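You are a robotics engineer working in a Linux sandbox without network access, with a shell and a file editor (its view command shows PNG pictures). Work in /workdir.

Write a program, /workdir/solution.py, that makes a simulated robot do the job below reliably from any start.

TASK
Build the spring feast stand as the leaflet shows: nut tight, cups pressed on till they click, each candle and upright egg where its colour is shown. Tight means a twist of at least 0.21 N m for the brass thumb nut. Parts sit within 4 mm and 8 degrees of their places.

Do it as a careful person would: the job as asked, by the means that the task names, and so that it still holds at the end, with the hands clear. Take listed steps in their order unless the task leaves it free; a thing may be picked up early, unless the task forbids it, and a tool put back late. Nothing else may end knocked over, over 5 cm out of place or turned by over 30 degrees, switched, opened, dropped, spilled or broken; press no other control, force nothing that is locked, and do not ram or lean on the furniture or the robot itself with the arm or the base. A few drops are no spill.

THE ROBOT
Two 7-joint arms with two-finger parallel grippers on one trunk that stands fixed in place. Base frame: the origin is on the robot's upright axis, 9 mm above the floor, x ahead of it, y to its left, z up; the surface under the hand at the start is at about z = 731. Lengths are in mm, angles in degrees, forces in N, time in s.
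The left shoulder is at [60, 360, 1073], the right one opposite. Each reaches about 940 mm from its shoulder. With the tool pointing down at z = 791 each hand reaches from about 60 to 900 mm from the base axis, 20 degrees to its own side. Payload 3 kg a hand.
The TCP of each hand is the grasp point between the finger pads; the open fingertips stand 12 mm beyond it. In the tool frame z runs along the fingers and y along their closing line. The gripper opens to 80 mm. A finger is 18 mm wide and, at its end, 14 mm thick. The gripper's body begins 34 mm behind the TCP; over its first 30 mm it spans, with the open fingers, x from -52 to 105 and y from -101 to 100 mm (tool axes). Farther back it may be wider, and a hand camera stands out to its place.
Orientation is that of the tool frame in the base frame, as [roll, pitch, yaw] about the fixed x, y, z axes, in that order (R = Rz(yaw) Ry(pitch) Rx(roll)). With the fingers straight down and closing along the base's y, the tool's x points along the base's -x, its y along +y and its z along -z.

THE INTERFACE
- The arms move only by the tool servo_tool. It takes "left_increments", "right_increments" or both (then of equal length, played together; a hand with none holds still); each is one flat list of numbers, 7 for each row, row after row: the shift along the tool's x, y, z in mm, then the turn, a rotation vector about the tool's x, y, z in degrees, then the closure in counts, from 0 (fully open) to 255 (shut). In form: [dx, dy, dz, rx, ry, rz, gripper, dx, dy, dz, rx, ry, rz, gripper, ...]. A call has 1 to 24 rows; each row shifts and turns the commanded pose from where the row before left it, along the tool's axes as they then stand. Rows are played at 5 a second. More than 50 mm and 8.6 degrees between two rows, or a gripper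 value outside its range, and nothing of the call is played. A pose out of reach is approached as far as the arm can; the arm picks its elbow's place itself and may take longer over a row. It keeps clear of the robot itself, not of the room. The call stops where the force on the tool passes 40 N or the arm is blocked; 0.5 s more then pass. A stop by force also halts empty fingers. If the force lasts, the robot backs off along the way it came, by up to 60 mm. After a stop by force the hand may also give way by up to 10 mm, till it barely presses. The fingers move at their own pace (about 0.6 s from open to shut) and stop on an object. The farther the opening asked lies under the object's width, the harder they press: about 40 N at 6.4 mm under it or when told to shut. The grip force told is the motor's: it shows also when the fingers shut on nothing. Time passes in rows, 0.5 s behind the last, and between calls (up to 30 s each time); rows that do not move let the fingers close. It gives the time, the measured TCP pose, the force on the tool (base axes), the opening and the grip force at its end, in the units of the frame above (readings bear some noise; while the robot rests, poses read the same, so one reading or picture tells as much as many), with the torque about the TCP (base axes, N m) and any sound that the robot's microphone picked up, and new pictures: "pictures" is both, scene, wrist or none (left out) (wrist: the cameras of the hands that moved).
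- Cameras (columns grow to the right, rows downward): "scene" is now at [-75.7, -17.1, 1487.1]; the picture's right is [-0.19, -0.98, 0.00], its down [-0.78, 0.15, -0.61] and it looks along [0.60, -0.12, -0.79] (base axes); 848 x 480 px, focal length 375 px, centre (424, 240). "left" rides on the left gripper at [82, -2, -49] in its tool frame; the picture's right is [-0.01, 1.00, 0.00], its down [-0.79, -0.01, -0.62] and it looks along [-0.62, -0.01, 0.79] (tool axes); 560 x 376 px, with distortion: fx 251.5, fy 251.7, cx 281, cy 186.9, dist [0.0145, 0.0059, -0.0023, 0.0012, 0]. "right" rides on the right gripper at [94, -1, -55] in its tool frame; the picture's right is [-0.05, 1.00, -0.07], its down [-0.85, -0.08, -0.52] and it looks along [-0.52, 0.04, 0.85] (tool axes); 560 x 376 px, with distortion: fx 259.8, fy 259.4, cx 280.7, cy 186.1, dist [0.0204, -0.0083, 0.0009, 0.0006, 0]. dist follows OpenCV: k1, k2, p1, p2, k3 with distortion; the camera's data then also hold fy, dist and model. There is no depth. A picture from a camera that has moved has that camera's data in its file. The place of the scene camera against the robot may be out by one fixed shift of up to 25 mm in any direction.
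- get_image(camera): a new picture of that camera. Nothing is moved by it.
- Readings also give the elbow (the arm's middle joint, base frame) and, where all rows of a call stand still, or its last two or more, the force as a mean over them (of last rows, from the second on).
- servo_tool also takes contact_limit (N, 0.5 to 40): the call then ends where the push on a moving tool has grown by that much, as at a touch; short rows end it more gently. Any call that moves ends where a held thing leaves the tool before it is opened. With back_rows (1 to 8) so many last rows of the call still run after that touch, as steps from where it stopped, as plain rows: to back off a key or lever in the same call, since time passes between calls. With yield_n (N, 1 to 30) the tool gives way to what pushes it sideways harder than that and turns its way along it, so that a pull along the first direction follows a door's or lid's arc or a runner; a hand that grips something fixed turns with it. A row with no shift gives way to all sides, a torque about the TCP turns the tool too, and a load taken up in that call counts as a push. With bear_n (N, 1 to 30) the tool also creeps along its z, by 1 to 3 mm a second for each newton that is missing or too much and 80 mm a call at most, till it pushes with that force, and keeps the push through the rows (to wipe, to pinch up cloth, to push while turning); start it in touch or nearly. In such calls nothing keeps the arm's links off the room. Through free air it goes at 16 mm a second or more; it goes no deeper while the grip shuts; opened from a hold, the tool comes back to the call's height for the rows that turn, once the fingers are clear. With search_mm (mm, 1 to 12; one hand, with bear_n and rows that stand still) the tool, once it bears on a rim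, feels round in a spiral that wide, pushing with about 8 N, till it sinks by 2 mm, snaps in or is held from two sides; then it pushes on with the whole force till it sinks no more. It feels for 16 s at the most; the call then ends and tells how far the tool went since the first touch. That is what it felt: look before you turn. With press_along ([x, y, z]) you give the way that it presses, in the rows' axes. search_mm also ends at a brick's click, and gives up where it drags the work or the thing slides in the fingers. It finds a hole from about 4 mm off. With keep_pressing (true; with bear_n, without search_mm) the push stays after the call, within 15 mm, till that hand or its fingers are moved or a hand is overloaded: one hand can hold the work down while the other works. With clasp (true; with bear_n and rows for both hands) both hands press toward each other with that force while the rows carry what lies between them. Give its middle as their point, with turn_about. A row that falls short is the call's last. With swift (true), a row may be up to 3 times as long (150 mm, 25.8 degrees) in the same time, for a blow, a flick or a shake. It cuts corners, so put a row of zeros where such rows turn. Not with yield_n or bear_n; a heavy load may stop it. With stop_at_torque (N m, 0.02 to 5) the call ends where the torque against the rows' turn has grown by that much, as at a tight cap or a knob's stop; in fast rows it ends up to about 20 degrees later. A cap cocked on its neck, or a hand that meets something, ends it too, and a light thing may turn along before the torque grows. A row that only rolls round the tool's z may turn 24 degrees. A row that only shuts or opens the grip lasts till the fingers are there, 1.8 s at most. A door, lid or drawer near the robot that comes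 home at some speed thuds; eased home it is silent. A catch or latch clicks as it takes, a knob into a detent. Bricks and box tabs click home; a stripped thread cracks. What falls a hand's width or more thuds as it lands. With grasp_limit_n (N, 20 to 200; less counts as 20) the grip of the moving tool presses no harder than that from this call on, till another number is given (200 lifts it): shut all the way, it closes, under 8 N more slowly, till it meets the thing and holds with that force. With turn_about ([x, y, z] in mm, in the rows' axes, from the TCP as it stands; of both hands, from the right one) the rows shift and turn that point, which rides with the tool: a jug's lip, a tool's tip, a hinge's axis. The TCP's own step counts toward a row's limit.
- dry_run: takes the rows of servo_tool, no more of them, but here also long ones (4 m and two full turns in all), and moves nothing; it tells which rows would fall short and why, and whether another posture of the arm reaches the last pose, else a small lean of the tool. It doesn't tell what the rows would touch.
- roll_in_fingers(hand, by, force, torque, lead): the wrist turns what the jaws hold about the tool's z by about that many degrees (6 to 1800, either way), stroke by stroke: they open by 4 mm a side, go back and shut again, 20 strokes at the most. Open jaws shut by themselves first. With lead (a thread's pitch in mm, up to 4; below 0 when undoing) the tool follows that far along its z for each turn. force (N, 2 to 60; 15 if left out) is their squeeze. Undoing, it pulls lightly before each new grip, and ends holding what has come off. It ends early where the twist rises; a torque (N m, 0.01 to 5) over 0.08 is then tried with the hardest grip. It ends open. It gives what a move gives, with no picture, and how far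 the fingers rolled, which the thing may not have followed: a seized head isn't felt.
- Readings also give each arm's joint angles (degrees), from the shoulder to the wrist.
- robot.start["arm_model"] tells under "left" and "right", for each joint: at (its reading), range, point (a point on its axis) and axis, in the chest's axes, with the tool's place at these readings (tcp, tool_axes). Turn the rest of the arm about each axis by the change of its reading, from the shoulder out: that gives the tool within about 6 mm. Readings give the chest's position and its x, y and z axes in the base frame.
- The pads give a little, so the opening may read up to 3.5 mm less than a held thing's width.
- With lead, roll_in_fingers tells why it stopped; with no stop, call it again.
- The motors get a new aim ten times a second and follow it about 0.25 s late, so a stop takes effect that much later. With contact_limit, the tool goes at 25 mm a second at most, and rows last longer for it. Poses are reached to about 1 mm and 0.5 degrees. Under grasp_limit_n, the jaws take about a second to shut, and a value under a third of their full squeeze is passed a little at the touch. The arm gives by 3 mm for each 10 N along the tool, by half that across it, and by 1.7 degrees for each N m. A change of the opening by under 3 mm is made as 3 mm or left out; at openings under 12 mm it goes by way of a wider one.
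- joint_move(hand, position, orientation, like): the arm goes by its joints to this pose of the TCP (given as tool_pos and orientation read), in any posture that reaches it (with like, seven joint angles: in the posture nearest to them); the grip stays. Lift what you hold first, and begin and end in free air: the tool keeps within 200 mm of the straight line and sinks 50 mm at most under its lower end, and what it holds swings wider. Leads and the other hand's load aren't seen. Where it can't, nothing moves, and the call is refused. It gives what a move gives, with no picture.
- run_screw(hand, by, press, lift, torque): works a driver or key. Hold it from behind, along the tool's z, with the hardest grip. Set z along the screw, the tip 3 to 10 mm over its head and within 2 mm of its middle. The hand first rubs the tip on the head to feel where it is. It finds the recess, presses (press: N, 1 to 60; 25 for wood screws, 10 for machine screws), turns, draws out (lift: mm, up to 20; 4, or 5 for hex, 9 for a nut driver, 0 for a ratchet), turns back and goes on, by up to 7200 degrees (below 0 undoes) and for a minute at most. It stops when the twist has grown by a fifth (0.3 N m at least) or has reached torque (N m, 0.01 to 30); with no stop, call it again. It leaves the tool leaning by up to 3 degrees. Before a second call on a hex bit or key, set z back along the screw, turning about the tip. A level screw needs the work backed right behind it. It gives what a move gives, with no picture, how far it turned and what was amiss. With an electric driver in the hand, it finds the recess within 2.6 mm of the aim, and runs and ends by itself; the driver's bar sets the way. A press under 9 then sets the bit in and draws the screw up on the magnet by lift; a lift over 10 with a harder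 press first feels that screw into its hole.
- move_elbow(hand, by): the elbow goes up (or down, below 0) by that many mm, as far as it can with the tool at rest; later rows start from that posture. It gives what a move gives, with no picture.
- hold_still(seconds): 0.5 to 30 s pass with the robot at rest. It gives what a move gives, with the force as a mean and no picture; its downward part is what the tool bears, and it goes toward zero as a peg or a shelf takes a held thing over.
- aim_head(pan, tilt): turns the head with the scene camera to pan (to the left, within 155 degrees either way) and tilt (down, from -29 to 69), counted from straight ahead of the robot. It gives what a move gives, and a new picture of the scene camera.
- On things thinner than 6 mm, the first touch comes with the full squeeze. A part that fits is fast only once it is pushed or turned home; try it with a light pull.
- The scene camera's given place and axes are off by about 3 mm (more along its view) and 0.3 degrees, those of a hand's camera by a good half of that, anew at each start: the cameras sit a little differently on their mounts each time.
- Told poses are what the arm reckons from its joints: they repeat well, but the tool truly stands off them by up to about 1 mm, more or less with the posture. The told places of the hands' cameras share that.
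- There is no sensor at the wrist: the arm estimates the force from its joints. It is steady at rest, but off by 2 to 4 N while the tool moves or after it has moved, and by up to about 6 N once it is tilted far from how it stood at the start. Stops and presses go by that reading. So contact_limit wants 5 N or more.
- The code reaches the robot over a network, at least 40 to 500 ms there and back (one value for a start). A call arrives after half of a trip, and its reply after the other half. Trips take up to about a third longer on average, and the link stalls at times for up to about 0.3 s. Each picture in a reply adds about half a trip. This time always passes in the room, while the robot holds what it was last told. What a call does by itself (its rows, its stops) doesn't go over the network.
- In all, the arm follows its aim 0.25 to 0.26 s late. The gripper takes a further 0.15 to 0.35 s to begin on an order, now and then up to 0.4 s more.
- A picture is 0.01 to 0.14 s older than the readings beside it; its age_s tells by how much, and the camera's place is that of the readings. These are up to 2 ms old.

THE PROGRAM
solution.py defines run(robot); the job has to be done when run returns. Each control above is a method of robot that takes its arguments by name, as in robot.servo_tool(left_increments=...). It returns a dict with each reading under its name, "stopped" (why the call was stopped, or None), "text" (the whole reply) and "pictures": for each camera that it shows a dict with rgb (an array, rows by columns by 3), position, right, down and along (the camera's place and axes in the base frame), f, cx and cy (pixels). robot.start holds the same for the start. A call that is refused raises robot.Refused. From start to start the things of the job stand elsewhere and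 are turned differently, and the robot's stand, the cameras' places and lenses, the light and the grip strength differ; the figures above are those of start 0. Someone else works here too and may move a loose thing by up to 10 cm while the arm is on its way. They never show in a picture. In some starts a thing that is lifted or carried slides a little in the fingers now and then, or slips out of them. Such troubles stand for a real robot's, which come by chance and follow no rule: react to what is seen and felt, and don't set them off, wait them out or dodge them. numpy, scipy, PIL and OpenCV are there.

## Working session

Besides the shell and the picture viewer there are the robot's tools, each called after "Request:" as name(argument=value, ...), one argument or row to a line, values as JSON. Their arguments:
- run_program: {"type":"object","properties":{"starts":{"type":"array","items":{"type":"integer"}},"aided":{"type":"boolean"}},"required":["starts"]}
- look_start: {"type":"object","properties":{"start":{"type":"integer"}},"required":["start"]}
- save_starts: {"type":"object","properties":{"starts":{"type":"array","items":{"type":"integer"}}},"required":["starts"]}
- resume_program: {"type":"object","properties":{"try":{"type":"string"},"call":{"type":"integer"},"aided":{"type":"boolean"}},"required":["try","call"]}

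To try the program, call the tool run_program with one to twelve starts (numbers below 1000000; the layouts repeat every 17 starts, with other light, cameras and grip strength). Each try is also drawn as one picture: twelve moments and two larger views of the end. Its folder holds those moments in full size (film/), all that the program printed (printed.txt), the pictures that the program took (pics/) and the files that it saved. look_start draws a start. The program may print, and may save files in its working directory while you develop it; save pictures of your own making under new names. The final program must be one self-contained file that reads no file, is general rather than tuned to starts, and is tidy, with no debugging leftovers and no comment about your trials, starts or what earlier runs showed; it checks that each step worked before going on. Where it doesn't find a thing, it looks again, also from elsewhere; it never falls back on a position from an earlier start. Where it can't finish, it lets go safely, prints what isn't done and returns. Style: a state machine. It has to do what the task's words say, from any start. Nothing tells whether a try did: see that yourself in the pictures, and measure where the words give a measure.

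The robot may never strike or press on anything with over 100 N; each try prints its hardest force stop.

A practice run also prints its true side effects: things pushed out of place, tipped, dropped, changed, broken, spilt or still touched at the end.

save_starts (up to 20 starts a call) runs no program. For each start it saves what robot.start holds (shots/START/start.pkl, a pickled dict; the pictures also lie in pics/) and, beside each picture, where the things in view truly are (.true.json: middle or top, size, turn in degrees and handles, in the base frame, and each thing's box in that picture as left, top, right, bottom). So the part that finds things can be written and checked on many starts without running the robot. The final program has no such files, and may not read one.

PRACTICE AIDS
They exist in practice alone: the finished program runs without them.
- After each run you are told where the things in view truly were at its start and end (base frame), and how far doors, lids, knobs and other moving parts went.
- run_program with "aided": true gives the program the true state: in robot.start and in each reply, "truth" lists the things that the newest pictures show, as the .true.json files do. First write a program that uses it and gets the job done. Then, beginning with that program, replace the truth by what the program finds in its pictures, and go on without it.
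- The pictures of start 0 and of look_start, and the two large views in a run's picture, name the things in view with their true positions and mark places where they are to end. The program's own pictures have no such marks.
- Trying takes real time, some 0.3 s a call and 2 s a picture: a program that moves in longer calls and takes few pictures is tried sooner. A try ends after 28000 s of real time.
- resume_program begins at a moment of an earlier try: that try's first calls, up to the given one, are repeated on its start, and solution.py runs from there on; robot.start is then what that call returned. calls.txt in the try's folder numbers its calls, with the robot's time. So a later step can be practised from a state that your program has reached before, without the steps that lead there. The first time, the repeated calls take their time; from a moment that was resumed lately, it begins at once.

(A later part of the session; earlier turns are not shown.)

```bash
cd /workdir && cat src/f_plan.py
```

```text
# ---------------------------------------------------------------- planning

# Boxes in the tool's frame, each by two opposite corners: palm, body, both cameras, bracket and wrist.
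HAND_BODY = [[(-22, -103, -60), (22, 103, -33)], [(-33, -104, -108), (33, 104, -52)],
             [(-55, -19, -90), (-30, 19, -45)], [(62, -30, -100), (114, 30, -40)],
             [(30, -27, -115), (90, 27, -60)], [(-92, -65, -290), (55, 65, -115)]]
FINGER = [[(-9, 0, -7), (9, 14.5, 12)], [(-10.5, 5, -17), (10.5, 21, -7)], [(-10.5, 8, -34), (10.5, 27, -17)]]
CORNERS = vec(*itertools.product((-1, 1), repeat=3))
CARRY_HEIGHT = 112.0  # over the table: clear of any loose part, wherever it stands
WALL_GAP = 25.0  # walls may stand this close beyond the table's sides and back
LINK_RADIUS = 65.0


def hand_boxes(opening, load=None):
    """The middles and half sizes of boxes round the hand and these points of its load."""
    fingers = [(vec(*box) + opening / 2 * Y) * (1, side, 1) for box in FINGER for side in (-1, 1)]
    boxes = vec(*HAND_BODY, *fingers, *([] if load is None else [(load.min(0), load.max(0))]))
    return boxes.mean(1), np.abs(boxes[:, 1] - boxes[:, 0]) / 2


def box_distance(points, boxes):
    beyond = np.abs(points[:, None] - boxes[0]) - boxes[1]
    return (norm(np.maximum(beyond, 0), axis=2) + np.minimum(beyond.max(2), 0)).min(1)


def box_corners(boxes):
    return (boxes[0][:, None] + boxes[1][:, None] * CORNERS).reshape(-1, 3)


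def spin_of(R):
    """How far a tool is turned about the vertical, from DOWN."""
    upright = turn(swing(R[:, 2], -Z)) @ R
    return wrap(heading(upright[:, 1]) - 90)


def glide(a, b, long_way, bow):
    """Rows from a to b that turn about the vertical, on a line bowed forward by that much."""
    spins = spin_of(a.R), spin_of(b.R)
    by = wrap(spins[1] - spins[0])
    by -= long_way * math.copysign(360, by)
    lean = turn_vector((turn(Z, by) @ a.R).T @ b.R)
    n = math.ceil(max((norm(b.p - a.p) + np.pi * bow) / ROW_SHIFT, (abs(by) + norm(lean)) / ROW_TURN, 1))
    return [Pose(a.p + (b.p - a.p) * t + bow * math.sin(np.pi * t) * X, turn(Z, by * t) @ a.R @ turn(lean, t))
            for t in np.arange(1, n + 1) / n]


@dataclass
class Pinch:
    """A place to take a part by. The frame's y is the closing line, and its z points to the hand."""
    frame: Pose
    width: float
    backs: tuple  # how far the TCP may stay behind the frame's origin
    cost: float = 0.0
    makeshift: bool = False  # only good for moving the part to a better spot


PINCHES = {
    "egg": [Pinch(Pose(EGG_WAIST * Z), 2 * EGG_RADIUS, (4,)),
            Pinch(Pose(EGG_HEIGHT / 2 * Z, turn(X, 90)), EGG_HEIGHT, (4,), 20, True)],
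    "hub": [Pinch(Pose(13 * Z), 2 * HUB_HALF, (4, 7))],
    "arm": [*(Pinch(level(vec(6, 0, 5.5), flip), ARM_THICKNESS, (7.5, 10)) for flip in (180, 0)),
            *(Pinch(level(vec(ARM_REACH, 0, 10.7), spin), 17.4, (7.5,), 10, True) for spin in range(0, 360, 30))],
    "dish": [Pinch(Pose(vec(0, side * 43.6, 22.5), turn(X, -side * 12.5)), 4, (7,)) for side in (1, -1)],
    "nut": [Pinch(Pose(8.5 * Z), 2 * NUT_RADIUS, (6, 9))],
    "cup": [Pinch(Pose(21 * Z), 2 * CUP_RADIUS, (4, 7))],
    "pot": [Pinch(Pose(62 * Z), 2 * POT_RADIUS, (4,)), Pinch(Pose(68 * Z), 2 * POT_RADIUS, (4,), 8),
            Pinch(Pose(28 * Z), 54.5, (7,), 10, True), Pinch(Pose(11 * Z), 53.5, (7,), 20, True)],
    "candle": [Pinch(Pose(64 * Z), 2 * CANDLE_RADIUS, (4, 7))],
}
SYMMETRY = {"hub": 90, "arm": 360}  # the other parts are round
LEANS = (0, 12, 24, 35, 43, 50, 58, 66)
WIDE_SPARE, NARROW_SPARE = 18.0, 10.0  # by how much the open fingers are wider than the part


def same_poses(kind, pose):
    """The poses in which the part looks as it does in this one."""
    first = heading(pose.R[2]) if kind not in SYMMETRY else 0
    return [pose @ level(ORIGIN, first + spin) for spin in range(0, 360, SYMMETRY.get(kind, 10))]


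@dataclass
class Grasp:
    cost: float
    tool: Pose  # in the part's frame
    width: float
    hover: float = 40.0  # how far back the fingers are clear of the part


def grasps(kind, scale, makeshift):
    """The grasps of a part, cheapest first."""
    leans = {by: abs(wrap(by, 90)) for by in range(0, 140, 15)} if makeshift else {by: by for by in LEANS}
    found = []
    for pinch in PINCHES[kind]:
        for (rank, back), lean in itertools.product(enumerate(pinch.backs), {side * by for by in leans for side in (1, -1)}):
            if makeshift or not pinch.makeshift:
                tool = Pose(scale * pinch.frame.p, pinch.frame.R @ turn(Y, lean) @ DOWN) @ Pose(-back * Z)
                slant = leans[abs(lean)]
                found.append(Grasp(pinch.cost + 0.7 * slant + 6 * bool(slant) + 8 * rank, tool, scale * pinch.width))
    return sorted(found, key=lambda grasp: grasp.cost)


@dataclass
class Place:
    """Where a part may be put: in a seat of the stand, or else on the table."""
    pose: Pose
    seat: object = None
    cost: float = 0.0


@dataclass
class Option:
    """A pose of the tool in which it takes a part, or lets go of it at a place."""
    cost: float
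    tool: Pose
    width: float
    spare: float
    place: Place = None
    rows: list = None  # lead the hand from where it is to hover before the pose


class Planner:
    """Finds poses and paths for one hand that keep clear of the scene as it is now."""

    CELL = 40.0

    def __init__(self, scene, hand, ignore=(), variety=0):
        self.scene, self.hand, self.things = scene, hand, scene.things(*ignore)
        self.variety, self.random = variety, np.random.default_rng(variety)
        clouds = [pose(shape.cloud) for shape, pose in self.things] + [scene.fittings]
        self.points = np.vstack(clouds)
        self.owner = np.repeat(np.arange(len(clouds)), [len(cloud) for cloud in clouds])
        cells, index = np.unique(np.round(self.points / self.CELL), axis=0, return_inverse=True)
        self.cells, self.cell_of = cells * self.CELL, index.ravel()
        self.boxes = hand_boxes(hand.width, hand.hold(hand.load.shape.vertices) if hand.load else None)

    def jitter(self):
        """A random cost, so that a step that failed is next tried in another way."""
        return 8 * np.clip(self.variety - 1, 0, 3) * self.random.random()

    def gaps(self, tool, boxes, reach):
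        """The distances from the boxes to each thing, to the fittings, and to the table or a wall."""
        near = (box_distance(tool.local(self.cells), boxes) < reach + 0.87 * self.CELL)[self.cell_of]
        gaps = np.full(len(self.things) + 2, float(reach))
        np.minimum.at(gaps, self.owner[near], box_distance(tool.local(self.points[near]), boxes))
        corners = tool(box_corners(boxes))
        gaps[-1] = min(corners[:, 2].min() - self.scene.z, self.scene.room(corners, 1000).min() + WALL_GAP)
        return gaps

    def crowding(self, tool, boxes):
        """A cost that grows as things come near the hand; infinite where it would touch."""
        *things, fittings, room = self.gaps(tool, boxes, 12)
        if min(*things, room) < 0.4:
            return math.inf
        return 40 * np.sum(ramp(vec(*things), 12, 0) ** 2) + 30 * ramp(fittings, 2, -3)

    def strain(self, tool):
        """A cost for a wrist that is turned far, or lies very near to the shoulder or far from it."""
        way = tool(-210 * Z) - self.hand.linkage.points[0]
        return (abs(wrap(spin_of(tool.R) - 0.6 * heading(way))) / 20
                + 30 * ramp(norm(way), 330, 230) + 30 * ramp(norm(way), 720, 820))

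    def eased(self, tool):
        """The pose, leant so that the wrist keeps its distance from the shoulder."""
        way = tool(-210 * Z) - self.hand.linkage.points[0]
        return tool.turned(turn(unit(np.cross(Z, way)), 40 * ramp(norm(way), 325, 190)), tool.p)

    def follow(self, joints, poses):
        """The joints after these poses, or None where the arm can't go or would hit something."""
        for pose in poses[::-2][::-1]:
            joints = self.hand.linkage.solve(joints, pose)
            if joints is None:
                return None
            balls = self.hand.linkage.forearm(joints)
            gap = min(norm(balls[:, None] - self.cells, axis=2).min() - 10, balls[:, 2].min() - self.scene.z,
                      self.scene.room(balls, 1000).min() + WALL_GAP)
            if gap < LINK_RADIUS:
                return None
        return joints

    def route(self, goal, then=(), boxes=None):
        """Rows up, over everything and down to the goal, from where the arm can go on to the further poses."""
        start, boxes = self.hand.aim, boxes or self.boxes
        onward = [p for a, b in zip([goal, *then], then) for p in between(a, b, ROW_SHIFT, ROW_TURN)]
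        corners = box_corners(boxes)
        for bow, long_way in ((0, False), (0, True), (130, False), (130, True)):
            across = [start, *glide(start, goal, long_way, bow)]
            floor = max(self.scene.z + CARRY_HEIGHT - (corners @ pose.R[2]).min() for pose in across)
            for height in floor + np.arange(0, 280, 25):
                raised = [self.eased(pose.shifted(max(height - pose.p[2], 0) * Z)) for pose in across]
                if all(self.gaps(pose, boxes, 24).min() >= 24 for pose in raised):
                    break
            up, down = (between(a, b, 30, ROW_TURN) for a, b in ((start, raised[0]), (raised[-1], goal)))
            rows = up + raised[1:] + down
            if (self.follow(self.hand.joints, rows + onward) is not None
                    and all(self.gaps(pose, boxes, 2).min() > 1 for pose in rows[len(up):])):
                return rows
        return None

    def viewpoint(self, points, screens, earlier, R=None, distance=150):
        """Rows to a pose that shows the points past the screens, from another side than the earlier views."""
        hand, middle, options = self.hand, points.mean(0), []
        turns = [turn(Z, spin) @ turn(Y, lean) @ DOWN for spin in range(-120, 121, 30) for lean in (0, 25, -20)]
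        for tool_R in turns if R is None else [R, *turns]:
            effort = norm(turn_vector(tool_R.T @ (hand.pose.R if R is None else R))) / (25 if R is None else 4)
            for offset in itertools.product((-45, 0, 45), (-55, 0, 55), (60, 85, 110, 140, 180, 230, 290)):
                tool = Pose(middle - tool_R @ offset, tool_R)
                sight = middle - tool(hand.mount.p)
                apart = min((angle(sight, middle - view.pose.p) for view in earlier), default=90)
                glare = ramp(angle(sight, -Z), 25, 10)
                options.append((effort + self.strain(tool) + abs(norm(sight) - distance) / 6 + max(35 - apart, 0)
                                + 10 * glare + max(angle(sight, -Z) - 45, 0) / 3 + 2 * (offset[1] == 0)
                                + norm(tool.p - hand.pose.p) / 150 + self.jitter(), tool))
        best, corners = (math.inf, None), box_corners(self.boxes)
        for cost, tool in sorted(options, key=lambda option: option[0]):
            if cost >= best[0] - 3:
                break
            if tool(corners)[:, 2].min() > self.scene.z + CARRY_HEIGHT and self.gaps(tool, self.boxes, 16).min() >= 16:
                cost += 60 * (1 - hand.view(hand.lens, tool).sees(points, screens).mean())
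                rows = cost < best[0] - 3 and self.route(tool)
                if rows:
                    best = cost, rows
        return best[1]

    def best_option(self, places, grasp, spares, limit=math.inf):
        """The best of the places at which the hand can get to a part in this grasp, or None."""
        options = []
        for spare in spares:
            boxes = hand_boxes(grasp.width + spare)
            for place in places:
                tool = place.pose @ grasp.tool
                if tool.R[2, 2] < -0.3 and abs(tool.R[2, 1]) < 0.52:
                    cost = place.cost + self.strain(tool) + 30 * abs(tool.R[2, 1]) + spares[0] - spare + self.jitter()
                    if cost < limit:
                        options.append(Option(cost + self.crowding(tool, boxes), tool, grasp.width, spare, place))
        failed = []
        for option in sorted(options, key=lambda option: option.cost):
            tool = option.tool
            if option.cost >= limit or len(failed) > 6:
                break
            if all(norm(turn_vector(tool.R.T @ other.R)) + norm(tool.p - other.p) / 2 > 25 for other in failed):
                option.rows = self.route(tool @ Pose(-grasp.hover * Z), [tool, tool.shifted(50 * Z)],
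                                         hand_boxes(grasp.width + option.spare))
                if option.rows:
                    return option
                failed.append(tool)
        return None

    def transfer(self, thing, places):
        """The best way to take the thing so that it can go to one of the places, or None."""
        best, limit = None, math.inf
        sources = [Place(pose) for pose in same_poses(thing.kind, thing.pose)]
        for grasp in grasps(thing.kind, self.scene.scale, makeshift=places[0].seat is None):
            if grasp.cost + 8 > limit:
                break
            held = grasp.tool.local(thing.shape.cloud)
            if box_distance(held, hand_boxes(grasp.width + 3)).min() < 0.3:
                continue
            grasp.hover = 28 - held[:, 2].min()
            take = self.best_option(sources, grasp, (WIDE_SPARE, NARROW_SPARE), limit - grasp.cost)
            put = take and self.best_option(places, grasp, (NARROW_SPARE,), 2 * (limit - grasp.cost - take.cost))
            if put:
                limit = grasp.cost + take.cost + put.cost / 2
                best = replace(take, cost=limit, place=put.place)
        return best

    def free_places(self, thing):
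        """Places on the bare table, in easy reach, where the thing rests as it does now or more upright."""
        scene, shoulder = self.scene, self.hand.linkage.points[0]
        spots = scene.table(np.mgrid[-200:400:20.0, -620:621:20.0, 0:1].reshape(3, -1).T)
        gaps = [cKDTree(self.points[mask, :2]).query(spots[:, :2])[0]
                for mask in (self.owner < len(self.things), self.owner == len(self.things))]
        room = np.min([gaps[0], 2 * gaps[1], scene.room(spots)], axis=0)
        costs = np.maximum(150 - room, 0) + np.abs(norm(flat(spots - shoulder), axis=1) - 480) / 5
        rests = [turn(rest) for rest, _ in RESTS[thing.kind]]
        now = int(np.argmin([angle(R[2], thing.pose.R[2]) if thing.kind == "arm"
                             else abs(Pose(R=R).tilt - thing.pose.tilt) for R in rests]))
        places = []
        for rank in range(2):
            spot = spots[costs.argmin()]
            costs[norm(spots - spot, axis=1) < 90] = math.inf
            for k in range(now + 1):
                for yaw in range(-180, 180, 30) if k or thing.kind in SYMMETRY else [0]:
                    pose = resting(thing.shape, turn(Z, yaw) @ rests[k], spot)
                    places += [Place(same, cost=20 * rank + 200 * k + abs(yaw) / (2 if k else 20))
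                               for same in same_poses(thing.kind, pose)]
        return places
```

```bash
cd /workdir && cat src/d_robot.py src/e_scene.py
```

```text
# ---------------------------------------------------------------- the robot

ROW_SHIFT, ROW_TURN, CALL_ROWS = 45.0, 8.0, 24
FULL_OPENING = 80.0
JOINT_MARGINS = vec(6, 6, 6, 2.5, 6, 6, 5)


class Trouble(Exception):
    """A step did not go as planned."""


def between(a, b, shift, degrees):
    """Evenly spaced poses after a, up to b, in steps no longer than these."""
    rotation = turn_vector(a.R.T @ b.R)
    n = math.ceil(max(norm(b.p - a.p) / shift, norm(rotation) / degrees, 1e-6))
    return [Pose(a.p + (b.p - a.p) * k / n, a.R @ turn(rotation, k / n)) for k in range(1, n + 1)]


class Linkage:
    """An arm's joints, to foresee how it will stand along a path."""

    def __init__(self, model, chest):
        self.at, self.limits = vec(*model["at"]), vec(*model["range"])
        self.points, self.axes = chest(model["point"]), unit(vec(*model["axis"])) @ chest.R.T
        self.tool = chest @ Pose(model["tcp"], np.transpose(model["tool_axes"]))

    def forward(self, joints):
        """The tool's pose, and a point and an axis for each joint."""
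        moved, points, axes = Pose(), [], []
        for point, axis, by in zip(self.points, self.axes, joints - self.at):
            points.append(moved(point))
            axes.append(moved.R @ axis)
            moved = moved @ Pose().turned(turn(axis, by), point)
        return moved @ self.tool, np.array(points), np.array(axes)

    def solve(self, joints, goal):
        """The joints nearest to these that reach a nearby goal, or None."""
        low = np.minimum(self.limits[:, 0] + JOINT_MARGINS, joints - 0.2)
        high = np.maximum(self.limits[:, 1] - JOINT_MARGINS, joints + 0.2)
        for _ in range(12):
            tool, points, axes = self.forward(joints)
            error = np.r_[(goal.p - tool.p) / 300, cv2.Rodrigues(goal.R @ tool.R.T)[0][:, 0]]
            if norm(error) < 0.003:
                return joints if np.all((joints > low) & (joints < high)) else None
            jacobian = np.hstack([np.cross(axes, tool.p - points) / 300, axes]).T
            step = jacobian.T @ np.linalg.solve(jacobian @ jacobian.T + 0.002 * np.eye(6), error)
            joints = joints + np.degrees(step)
        return None

    def forearm(self, joints):
        """The middles of balls that cover the forearm and the wrist."""
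        tool, points, axes = self.forward(joints)
        return np.vstack([np.linspace(points[3], points[4], 5), points[4] + 65 * axes[5], points[4] - 65 * axes[5],
                          tool(-230 * Z)])


class Hand:
    """One arm with its gripper and camera. Both hands share the dict of latest readings."""

    def __init__(self, name, robot, readings):
        self.name, self.robot, self.readings = name, robot, readings
        self.side = 1 if name == "left" else -1
        chest = Pose(readings["chest position"], np.transpose(readings["chest axes"]))
        self.linkage = Linkage(readings["arm_model"][name], chest)
        self.lens = readings["pictures"][name]
        self.told_mount = self.mount = self.pose.inverse @ camera_pose(self.lens)
        self.tone, self.opening, self.aim, self.heard = Tone(), FULL_OPENING, self.pose, ""
        self.load, self.hold, self.held_width = None, Pose(), 0.0  # what the fingers hold, its pose in them, its width

    def reading(self, name):
        return np.array(self.readings[f"{self.name}_{name}"], float)

    @property
    def pose(self):
        return Pose(self.reading("tool_pos"), Rotation.from_euler("xyz", self.reading("orientation"), True).as_matrix())

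    @property
    def width(self):
        return float(self.reading("gripper_width"))

    @property
    def joints(self):
        return self.reading("joint angles")

    @property
    def force(self):
        return self.reading("wrist_force")

    def call(self, control, **arguments):
        reply = getattr(self.robot, control)(**arguments)
        self.readings.update(reply)
        self.aim = self.pose
        self.heard += reply.get("heard") or ""
        if self.load:
            self.load.pose = self.pose @ self.hold
            if self.width < 0.5 * self.held_width:
                thing, self.load = self.load, None
                raise Trouble(f"the {thing} slipped out of the fingers")
        return reply

    def play(self, poses, **options):
        """Takes the tool through these poses, one row each. Gives the last reply."""
        closure, rows = 255 * (1 - self.opening / FULL_OPENING), []
        doubt = 0.25 + 0.65 * ramp(norm(poses[-1].p - self.aim.p), 20, 250)
        for a, b in zip([self.aim, *poses], poses):
            rows.append([*a.local(b.p), *turn_vector(a.R.T @ b.R), closure])
        for first in range(0, len(rows), CALL_ROWS):
            increments = [float(value) for row in rows[first:first + CALL_ROWS] for value in row]
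            reply = self.call("servo_tool", **{f"{self.name}_increments": increments}, **options)
            if reply["stopped"]:
                return reply
        scatter = poses[-1].p - self.pose.p
        if norm(scatter) < 2:  # the tool settles a little beside its aim, differently each time
            self.aim = Pose(poses[-1].p - doubt * scatter, self.pose.R)
        return reply

    def move(self, *path, pace=1.0, **options):
        """Goes in straight lines through the poses of the path."""
        legs = zip([self.aim, *path], path)
        return self.play([p for a, b in legs for p in between(a, b, ROW_SHIFT * pace, ROW_TURN * pace)], **options)

    def rest(self, rows=1, **options):
        return self.play([self.aim] * rows, **options)

    def grip(self, opening, **options):
        self.opening = float(np.clip(opening, 0, FULL_OPENING))
        return self.rest(**options)

    def twist(self, degrees, rows=CALL_ROWS, **options):
        """Rolls the tool clockwise, after a short rest."""
        return self.play([self.aim @ level(ORIGIN, by) for by in np.linspace(-0.1, 1, rows).clip(0) * degrees], **options)

    def roll_left(self, way):
        """How far the wrist can roll clockwise (1) or the other way (-1) in one stroke."""
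        low, high = self.linkage.limits[6] + (25, -25)
        return min(self.joints[6] - low if way * self.side > 0 else high - self.joints[6], 200)

    def lift_elbow(self):
        if abs(self.joints[2]) > 20:
            with suppress(self.robot.Refused):
                self.call("move_elbow", hand=self.name, by=300)

    def view(self, picture, tool=None):
        tool = tool or camera_pose(picture) @ self.told_mount.inverse
        in_front = [(fingers_shape(round(self.width)), tool)] + ([(self.load.shape, tool @ self.hold)] if self.load else [])
        return View(picture, tool @ self.mount, self.tone, in_front)

    def picture(self):
        return self.robot.get_image(camera=self.name)["pictures"][self.name]

    def look(self):
        return self.view(self.picture())

    def calibrate(self, pictures):
        """Finds the camera's colour cast, and its true place from the edges of the open black pads."""
        self.tone = measure_tone([View(picture, camera_pose(picture)) for picture in pictures])
        edges = [([8.75, side * 49.5, z], side * Y) for side in (-1, 1) for z in range(-3, 9)]
        edges += [([8.75, side * y, 10], Z) for side in (-1, 1) for y in np.arange(41.5, 48, 0.5)]
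        points, outward = (np.array(column, float) for column in zip(*edges))
        mean = {**pictures[0], "rgb": np.mean([p["rgb"] for p in pictures], axis=0, dtype=np.float32)}
        for reach in (24, 12, 6, 3, 2):
            view = View(mean, self.mount)
            uv = view.project(points)
            along = unit(view.project(points + np.cross(X, outward)) - uv)
            normals = along[:, ::-1] * (-1, 1)
            offsets = np.arange(-reach - 3, reach + 3.1, 0.5)
            profile = sample(view.rgb, uv[:, None] + offsets[:, None] * normals[:, None]).mean(2)
            profile = profile ** GAMMA if reach < 5 else -1 / (profile + 10)
            rise = np.maximum(profile[:, 2:] - profile[:, :-2], 0)
            rise = np.maximum(rise - 0.7 * rise.max(1, keepdims=True), 0) + 1e-9
            found = rise @ offsets[1:-1] / rise.sum(1)
            slope = np.column_stack([np.sum((view.project(points - axis) - uv) * normals, 1) for axis in (X, Y, Z)])
            shift = least_squares(lambda d: slope @ d - found, np.zeros(3), loss="soft_l1", f_scale=0.2).x
            self.mount = self.mount.shifted(shift)


# ---------------------------------------------------------------- the room


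@dataclass(eq=False)
class Thing:
    kind: str
    colour: str
    shape: Shape
    pose: Pose
    quality: float = 1.0  # how well it fits the pictures, from 0 to 1
    evidence: float = 0.0  # grows with that and with the length of the edges that it explains

    def __iter__(self):
        return iter((self.shape, self.pose))

    def __str__(self):
        return f"{self.colour} {self.kind}" if self.colour else self.kind

    @property
    def centre(self):
        return self.pose(self.shape.centre)


def find_stand(views):
    """The fit of the stand, turned as its white star tells."""
    grid = np.mgrid[150:950:6.0, -550:550:6.0, 745:746]
    spots = grid.reshape(3, -1).T
    copper = np.float32(consensus(views, "copper", spots)).reshape(grid.shape[1:3])
    disc = np.float32(cv2.getStructuringElement(cv2.MORPH_ELLIPSE, (41, 41)))
    fit = Fit(Pose(spots[cv2.filter2D(copper, -1, disc).argmax()] - 8 * Z), 0.0, 0)
    yaws = np.arange(0, 360, 2.0)
    for reaches in ((16, 10, 6), (8, 5, 3, 2, 2)):
        ring = fit.pose.p + fit.scale * circle(STAR_CIRCLE, TRAY_FLOOR, len(yaws)) * (-1, -1, 1)
        white = consensus(views, "white", ring)
        yaw = yaws[np.argmax(sum(np.roll(white, k) for k in range(-3, 4)))]
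        fit = fit_shape(shape_of("stand"), level(fit.pose.p, yaw), views, (), (20, 20, 20, 0.01, 0.01, 5), reaches,
                        stretch=0.05)
    return fit


def find_table(views, stand):
    """A frame along the table's edges, and where they lie in it: the low and the high x and y."""
    cell = 4.0
    grid = np.mgrid[-450:800:cell, -900:900:cell, 0:1]
    spots = grid.reshape(3, -1).T
    slope, count = np.zeros((len(spots), 2)), np.zeros((len(spots), 1))
    for view in views:
        seen = view.sees(stand.p + spots)[:, None]
        grey = np.log(sample(view.rgb, view.project(stand.p + spots)).mean(1) + 10).reshape(grid.shape[1:3])
        slope += seen * np.reshape(np.gradient(grey), (2, -1)).T.clip(-0.04, 0.04)
        count += seen
    slope /= np.maximum(count, 1)

    def edges(yaw):
        R = turn(Z, yaw)[:2, :2]
        places, rises = spots[:, :2] @ R, slope @ R
        for axis, first, last in ((0, -320, -130), (1, -850, -500), (0, 450, 750), (1, 500, 850)):
            along = np.abs(places[:, 1 - axis] - 150 * axis) < (600, 320)[axis]
            strip = along & (places[:, axis] > first) & (places[:, axis] < last)
            bins = ((places[strip, axis] - first) / cell).astype(int)
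            step = np.convolve(np.bincount(bins, -np.sign(last) * rises[strip, axis]), np.ones(3), "same")
            yield step.max(), first + cell * (step.argmax() + 0.5)

    best = max(np.arange(-15, 15.1, 0.5), key=lambda yaw: sum(strength for strength, _ in edges(yaw)))
    return level(stand.p, best), np.reshape([place for _, place in edges(best)], (2, 2))


PAGE_LEAN, PLAN_RADIUS, PLAN_UP_PAGE = 28.5, 34.0, 46.0
BOARD_THICKNESS = 8.0


def leaflet_shape():
    """The sheet and its prop, in the frame of the picture that shows the stand from above."""
    page = rectangle(-340, 88, -PLAN_UP_PAGE, 258, 1)
    back = vec(0, math.sin(math.radians(PAGE_LEAN)), -math.cos(math.radians(PAGE_LEAN)))
    return Shape([Solid(np.vstack([page, page[:2] + 230 * back]), "white")], spacing=10.0)


def find_leaflet(views, stand, table):
    """The frame of the leaflet's picture from above (y up the page), and how well it matches."""
    cell = 3.0
    grid = np.mgrid[-150:330:cell, 0:105:cell, 0:1]
    spots = grid.reshape(3, -1).T
    coarse = np.mgrid[-190:190:6.0, 30:240:6.0, 0:1].reshape(3, -1).T
    inks = []
    for view in views:  # the print is the only fine pattern of colour above the table
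        chroma = np.ptp(view.rgb, axis=2) / (view.rgb.max(2) + 40)
        detail = (cv2.GaussianBlur(chroma, (0, 0), 1.2) - cv2.GaussianBlur(chroma, (0, 0), 5)).clip(-0.05, 0.05)
        detail[cv2.dilate(view.silhouette([stand]) | view.covered, np.ones((9, 9))) > 0] = 0
        inks.append(np.pad(10 * detail[1:-1, 1:-1], 1))

    def page(yaw, distance):
        return table @ Pose(distance * X, turn(Z, yaw - 90) @ turn(X, 90 - PAGE_LEAN))

    def disagreement(plane):
        ink = np.array([sample(image, view.project(page(*plane)(coarse))) for view, image in zip(views, inks)])
        return np.sum(ink ** 2) - np.sum(ink.sum(0) ** 2)

    guess = vec(*min(itertools.product(range(-33, 34, 3), range(130, 350, 7)), key=disagreement))
    sheet = page(*minimize(disagreement, guess, method="Nelder-Mead", tol=0.05,
                           options={"initial_simplex": guess + 2 * np.eye(3, 2)}).x)
    paper = np.float32(consensus(views, "white", sheet(spots), [stand])).reshape(grid.shape[1:3])
    radius = cell * norm(np.mgrid[-15:16, -15:16], axis=0)
    inner, outer = radius < PLAN_RADIUS - 2, np.abs(radius - PLAN_RADIUS - 7) < 4
    match = cv2.filter2D(paper, -1, outer / outer.sum() - inner / inner.sum()).ravel()
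    match *= np.abs(spots[:, 1] - PLAN_UP_PAGE) < 12
    best = np.argmax(match + spots[:, 0] / 1500)  # it is the last picture of the bottom row
    return sheet @ Pose(spots[best]), match[best]


def read_colours(view, leaflet, places):
    """The colours that the picture from above shows at four places of the stand, or None if unclear."""
    disc = Shape([lathe([(PLAN_RADIUS, -0.1), (PLAN_RADIUS, 0)], "copper", 48)])
    fit = fit_shape(disc, leaflet.pose, [view], (), (4, 4, 4, 1, 1, 0.01), frame=leaflet.pose)
    tints, likeness = unit(vec(*(TINTS[colour] for colour in COLOURS))), []
    for place in places:
        dot = fit.pose(circle(1.2, 0, 8, turn(Z, 90) @ flat(place) * PLAN_RADIUS / TRAY_RADIUS))
        likeness.append(tints @ unit(sample(view.rgb, view.project(dot)).mean(0)))
    ranked = sorted((np.trace(vec(*likeness)[:, order]), order) for order in itertools.permutations(range(4)))
    clear = fit.support > 0.6 and ranked[-1][0] > max(3.6, ranked[-2][0] + 0.04)
    return [COLOURS[k] for k in ranked[-1][1]] if clear else None


def find_fittings(views, table, others):
    """Points on the wooden boards and on their holders, which show by their dark holes."""
    grid = np.mgrid[-230:330:3.0, -660:660:3.0, BOARD_THICKNESS:BOARD_THICKNESS + 1]
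    spots = table(grid.reshape(3, -1).T)
    wood = np.uint8(consensus(views, "wood", spots, others) > 0.5).reshape(grid.shape[1:3])
    wood = cv2.morphologyEx(wood, cv2.MORPH_OPEN, np.ones((7, 7)))
    for outline in cv2.findContours(wood, cv2.RETR_EXTERNAL, cv2.CHAIN_APPROX_SIMPLE)[0]:
        cv2.fillConvexPoly(wood, cv2.convexHull(outline), 1)
    on_board = cv2.dilate(wood, np.ones((3, 3))).ravel() > 0
    dark = np.zeros(wood.shape, np.float32)
    dark.ravel()[on_board] = consensus(views, "dark", spots[on_board] + 16 * Z, others)
    parts = cKDTree(np.vstack([pose(shape.cloud)[:, :2] for shape, pose in others]))
    dark.ravel()[parts.query(spots[:, :2], distance_upper_bound=10)[0] < 10] = 0
    holes = (dark > 0.25) & (dark == cv2.dilate(dark, np.ones((15, 15))))
    holder = lathe([(14, 0), (14, 19)], "wood", 12).surface(5.0)
    return np.vstack([thin(spots[on_board], 5.0), *(hole + holder for hole in spots[holes.ravel()])])


# ---------------------------------------------------------------- loose things

PARTS = [("hub", None, 1), ("arm", None, 4), ("dish", None, 1), ("nut", None, 1), ("cup", None, 4), ("pot", None, 1),
         *((kind, colour, 1) for kind in ("egg", "candle") for colour in COLOURS)]
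# The ways in which a part can rest, as rotation vectors, each with the period of its look in yaw.
RESTS = {
    "egg": [(ORIGIN, 0), (90 * Y, 360)],
    "candle": [(ORIGIN, 0), (90 * Y, 360)],
    "pot": [(ORIGIN, 0), (90 * Y, 360)],
    "cup": [(ORIGIN, 0), (115 * Y, 360), (180 * Y, 0)],
    "nut": [(ORIGIN, 0), (90 * Y, 360), (180 * Y, 0)],
    "hub": [(ORIGIN, 90), (90 * Y, 180)],
    "dish": [(ORIGIN, 0)],
    "arm": [(6 * Y, 360), (85 * X, 360), (-85 * X, 360)],
}
ALIKE = {"brass": ("brass", "yellow"), "red": ("red", "copper"), "copper": ("copper", "red", "brass"),
         "walnut": ("walnut", "copper", "red", "brass"), "green": ("green",), "blue": ("blue",)}
GOOD_ENOUGH = 0.35


def colour_match(shape, points, views, weights):
    """The share of the shape's colours at the points (last axis but one), over the weighted views."""
    total = count = 0
    for view, weight in zip(views, weights):
        uv = view.project(points)
        seen = weight * (view.inside(uv) & (sample(view.covered, uv) == 0))
        total += np.sum(seen * np.max([sample(view.likeness(c), uv) for c in shape.colours], axis=0), axis=-1)
        count += np.sum(seen, axis=-1)
    return total / np.maximum(count, 10)


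def best_views(views, point, radius, others, most=4):
    """The views that show the most of a ball."""
    ball = point + np.vstack([circle(radius, 0, 8), circle(radius / 2, radius / 2, 4)])
    worth = [view.sees(ball, others).mean() ** 2 * view.zoom(point) for view in views]
    return [views[k] for k in np.argsort(worth)[::-1][:most] if worth[k] > max(0.3 * max(worth), 0.05)]


def refit(thing, views, others, **options):
    """The thing as fitted anew to the views, judged by its edges and its colour."""
    fit = fit_shape(thing.shape, thing.pose, views, others, **options)
    core = fit.pose(thing.shape.core)
    match = colour_match(thing.shape, core, views, [view.sees(core, others) for view in views])
    quality = fit.support * float(ramp(match, 0.1, 0.65) * ramp(fit.length, 20, 60))
    return replace(thing, pose=fit.pose, quality=quality, evidence=quality ** 2 * fit.length)


def resting(shape, R, foot):
    """The pose in which the shape, turned by R, stands over this point."""
    return Pose(foot - flat(R @ shape.centre) - (shape.vertices @ R[2]).min() * Z, R)


def likely_poses(shape, rest, period, spot, views, z):
    """Resting poses near the spot that the colours speak for."""
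    reach = 0.6 * shape.radius + 6
    offsets = np.mgrid[-reach:reach:13j, -reach:reach:13j, 0:1].reshape(3, -1).T
    scored = []
    for yaw in np.arange(0, max(period, 1), 10):
        R = turn(Z, yaw) @ turn(rest)
        places = resting(shape, R, flat(spot) + z * Z).p + offsets
        match = colour_match(shape, places[:, None] + shape.core[:30] @ R.T, views, np.ones(len(views)))
        scored.append((match.max(), yaw, Pose(places[match > 0.97 * match.max() - 1e-9].mean(0), R)))
    scored.sort(reverse=True)
    chosen = {}
    for match, yaw, pose in scored:
        if match > max(0.3, 0.75 * scored[0][0]) and all(abs(wrap(yaw - other, period)) > 15 + period / 40 for other in chosen):
            chosen[yaw] = pose
    return list(chosen.values())


class Scene:
    """What is known of the table and of the things on it."""

    def __init__(self, views):
        fit = find_stand(views)
        self.scale = fit.scale
        self.stand = self.thing("stand", None, fit.pose, fit.support)
        self.table, self.bounds = find_table(views, fit.pose)
        self.leaflet = Thing("leaflet", None, leaflet_shape(), *find_leaflet(views, self.stand, self.table))
        self.loose, self.built, self.fittings = [], [], np.zeros((0, 3))

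    def thing(self, kind, colour, pose, quality=1.0):
        return Thing(kind, colour, shape_of(kind, colour, self.scale), pose, quality)

    @property
    def z(self):
        return self.table.p[2]

    def things(self, *but):
        return [t for t in (self.stand, self.leaflet, *self.built, *self.loose) if t not in but]

    def room(self, points, front=0.0):
        """How far inside the table's outline the points are, with the front edge moved out by that much."""
        xy = self.table.local(points)[..., :2]
        return np.minimum(xy - self.bounds[0] + (front, 0), self.bounds[1] - xy).min(-1)

    def rescale(self, pose, factor):
        self.scale *= factor
        self.stand.pose, self.table.p[2] = pose, pose.p[2]
        for thing in (self.stand, *self.loose):
            thing.shape = shape_of(thing.kind, thing.colour, self.scale)

    def move_stand(self, pose):
        move, self.stand.pose = pose @ self.stand.pose.inverse, pose
        for thing in self.built:
            thing.pose = move @ thing.pose

    def track_stand(self, views):
        """Follows the stand, which is light and may have been shifted. Tells whether it was seen."""
        stand, eggs = self.stand, [thing for thing in self.built if thing.kind == "egg"]
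        for reaches in ((8, 5, 3, 2), (40, 25, 15, 8, 5, 3, 2)):
            fit = fit_shape(stand.shape, stand.pose, views, self.things(stand, *eggs), (5, 5, 0.01, 0.001, 0.001, 1),
                            reaches, riders=eggs)
            if fit.support > 0.4:
                self.move_stand(fit.pose)
                return True
        return False

    def guesses(self, colour, pixel, view, views, usual):
        """Parts of the colour that may lie at the pixel, resting in the usual way or in the others."""
        for kind, tint, _ in PARTS:
            shape = shape_of(kind, tint, self.scale)
            if colour in shape.colours or (colour, tint) == ("brass", "yellow"):
                for rest, period in RESTS[kind][:1] if usual else RESTS[kind][1:]:
                    spot = view.on_level(pixel, self.z + 4 + 0.6 * np.ptp(shape.vertices @ turn(rest)[2]))
                    for pose in likely_poses(shape, rest, period, spot, views, self.z + 4):
                        yield self.thing(kind, tint, pose)

    def settle(self, thing, views, others, reaches=(6, 4, 3, 2)):
        """Fits a loose thing; where it could not be resting, it counts for nothing."""
        tip = 10 if thing.kind == "arm" or thing.pose.tilt > 30 else 2
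        thing = refit(thing, views, others, slack=(10, 10, 3, tip, tip, 20), reaches=reaches)
        if thing.kind != "arm" and thing.pose.tilt < (12 if thing.kind in ("egg", "candle") else 4) and len(reaches) > 2:
            upright = replace(thing, pose=thing.pose.turned(turn(swing(thing.pose.R[:, 2], Z)), thing.centre))
            thing = refit(upright, views, others, slack=(3, 3, 1, 0.001, 0.001, 3), reaches=(2,))
        foot = thing.pose(thing.shape.vertices)[:, 2].min() - self.z
        printed = self.leaflet.shape.contains(self.leaflet.pose.local(thing.centre), 4)
        possible = -7 < foot < 20 and self.room(thing.centre) > 0 and not printed
        return thing if possible else replace(thing, quality=0.0, evidence=0.0)

    def identify(self, colour, blob, view, views):
        """The part that best explains a patch of colour in the view, or None."""
        def cover(thing):
            return cv2.dilate(view.silhouette([thing]), np.ones((3, 3)))[blob[:, 1], blob[:, 0]].mean()

        def worth(thing):
            return thing.evidence * cover(thing) * (1.3 if thing.pose.tilt < 30 else 1)

        pixel, others, best = np.median(blob, axis=0), self.things(), []
        views = best_views(views, view.on_level(pixel, self.z + 28), 25, others)
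        for usual in (True, False) if views else ():
            rough = [self.settle(guess, views[:2], others, (9, 4)) for guess in self.guesses(colour, pixel, view, views, usual)]
            best += [self.settle(thing, views, others) for thing in sorted(rough, key=worth)[-4:]]
            best = sorted(best, key=worth)[-1:]
            if best and best[0].quality > 0.65 and cover(best[0]) > 0.9:
                break
        return best[0] if best and cover(best[0]) > 0.3 else None

    def detect(self, views):
        """Adds the parts that the views show besides the known ones."""
        for colour, alike in ALIKE.items():
            masks = [view.silhouette(self.things(), alike) | view.covered for view in views]
            blobs = [(blob, view) for view, mask in zip(views, masks) for blob in view.blobs(colour, mask)]
            new = []
            for blob, view in sorted(blobs, key=lambda item: -len(item[0])):
                blob = blob[cv2.dilate(view.silhouette(new), np.ones((7, 7)))[blob[:, 1], blob[:, 0]] == 0]
                if len(blob) < 25:
                    continue
                spot = view.on_level(np.median(blob, axis=0), self.z + 28)
                if (len(blob) < 120 * view.zoom(spot) ** 2 or self.room(spot) < -10
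                        or not view.sees(spot[None], [self.leaflet])[0]):
                    continue
                thing = self.identify(colour, blob, view, views)
                if thing and thing.quality > GOOD_ENOUGH:
                    new.append(thing)
                    self.loose.append(thing)

    def review(self, views):
        """Brings the loose things up to date with fresh views."""
        for thing in list(self.loose):
            others, core = self.things(thing), thing.pose(thing.shape.core)
            showing = [view for view in views if view.zoom(thing.centre) > 0.6 and view.sees(core, others).mean() > 0.7]
            if showing:
                fresh = self.settle(thing, showing, others)
                if len(showing) > 1 and fresh.quality > 0.65 and fresh.pose.tilt < 30:
                    thing.pose, thing.quality = fresh.pose, fresh.quality
                elif len(showing) > 1 or fresh.quality < 0.25:
                    self.loose.remove(thing)
        self.detect(views)
```

```bash
cd /workdir && ps -ef | grep -B1 -A1 "sleep 120" | head; for s in 25 26 28 31; do echo "== $s"; grep -n '!!' runs/020_start$s/log.txt | cut -c1-150 | head -24; done; for s in 27 29; do echo "== $s"; grep -n '!!' runs/020_start$s/log.txt | cut -c1-150 | head; done
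```

```text
root      5233     2  0 22:22 ?        00:00:00 [kworker/u8:3-ext4-rsv-conversion]
agent     5293  4878  0 22:22 ?        00:00:00 sleep 120
agent     5313   450  0 22:22 ?        00:00:00 bash /dev/fd/3
--
agent     5316  5314  0 22:22 ?        00:00:00 ps -ef
agent     5317  5314  0 22:22 ?        00:00:00 grep -B1 -A1 sleep 120
agent     5318  5314  0 22:22 ?        00:00:00 head
== 25
1:!! aim_head no such method
165:!! locate (blue egg): the hand fell short of its goal
172:!! locate (blue egg): the hand fell short of its goal
389:!! align (arm): there is no room to put the part down
392:!! align (arm): there is no room to put the part down
721:!! plan (cup): there is no room to take the part
733:!! plan (cup): there is no room to take the part
744:!! plan (cup): there is no room to take the part
756:!! plan (cup): there is no room to take the part
768:!! plan (cup): there is no room to take the part
780:!! plan (cup): there is no room to take the part
792:!! plan (cup): there is no room to take the part
803:!! plan (cup): there is no room to take the part
814:!! plan (cup): there is no room to take the part
826:!! plan (cup): there is no room to take the part
838:!! plan (cup): there is no room to take the part
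850:!! plan (cup): there is no room to take the part
868:!! pick (cup): the part is not where it was
872:!! Not done: cup, pot, yellow candle, green candle, blue candle, red candle
== 26
1:!! aim_head no such method
375:!! plan (arm): there is no room to take the part
387:!! plan (arm): there is no room to take the part
399:!! plan (arm): there is no room to take the part
412:!! plan (arm): there is no room to take the part
424:!! plan (arm): there is no room to take the part
436:!! plan (arm): there is no room to take the part
449:!! plan (arm): there is no room to take the part
462:!! plan (arm): there is no room to take the part
475:!! plan (arm): there is no room to take the part
487:!! plan (arm): there is no room to take the part
500:!! plan (arm): there is no room to take the part
512:!! plan (arm): there is no room to take the part
524:!! plan (arm): there is no room to take the part
528:!! Not done: arm, dish, nut, cup, cup, cup, cup, pot, blue candle, green candle, yellow candle, red candle
== 28
334:!! align (arm): there is no room to put the part down
337:!! align (arm): there is no room to put the part down
342:!! set_aside (arm): no free way for the hand
347:!! set_aside (arm): no free way for the hand
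352:!! set_aside (arm): no free way for the hand
357:!! set_aside (arm): no free way for the hand
362:!! set_aside (arm): no free way for the hand
367:!! set_aside (arm): no free way for the hand
372:!! set_aside (arm): no free way for the hand
377:!! set_aside (arm): no free way for the hand
382:!! set_aside (arm): no free way for the hand
387:!! set_aside (arm): no free way for the hand
392:!! set_aside (arm): no free way for the hand
397:!! finish (arm): no free way for the hand
402:!! finish (arm): no free way for the hand
407:!! finish (arm): no free way for the hand
408:!! Not done: arm, arm, dish, nut, cup, cup, cup, cup, pot, blue candle, green candle, yellow candle, red candle
== 31
1:!! aim_head no such method
179:!! pick (blue egg): the part is not where it was
189:!! locate (blue egg): the part is not where it was
394:!! pick (blue egg): the hand met something on its way to the part
403:!! locate (blue egg): stopped in row 13 (right hand): the arm was blocked (forearm on something outside); the commanded pose is now the measured o
535:!! Not done: blue egg, hub, arm, arm, arm, arm, dish, nut, cup, cup, cup, cup, pot, yellow candle, green candle, blue candle, red candle
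== 27
1:!! aim_head no such method
695:!! pick (cup): the part is not where it was
797:!! pick (cup): row 18 steps farther than a row can; nothing moved
1099:!! The feast stand is built.
== 29
987:!! The feast stand is built.
```

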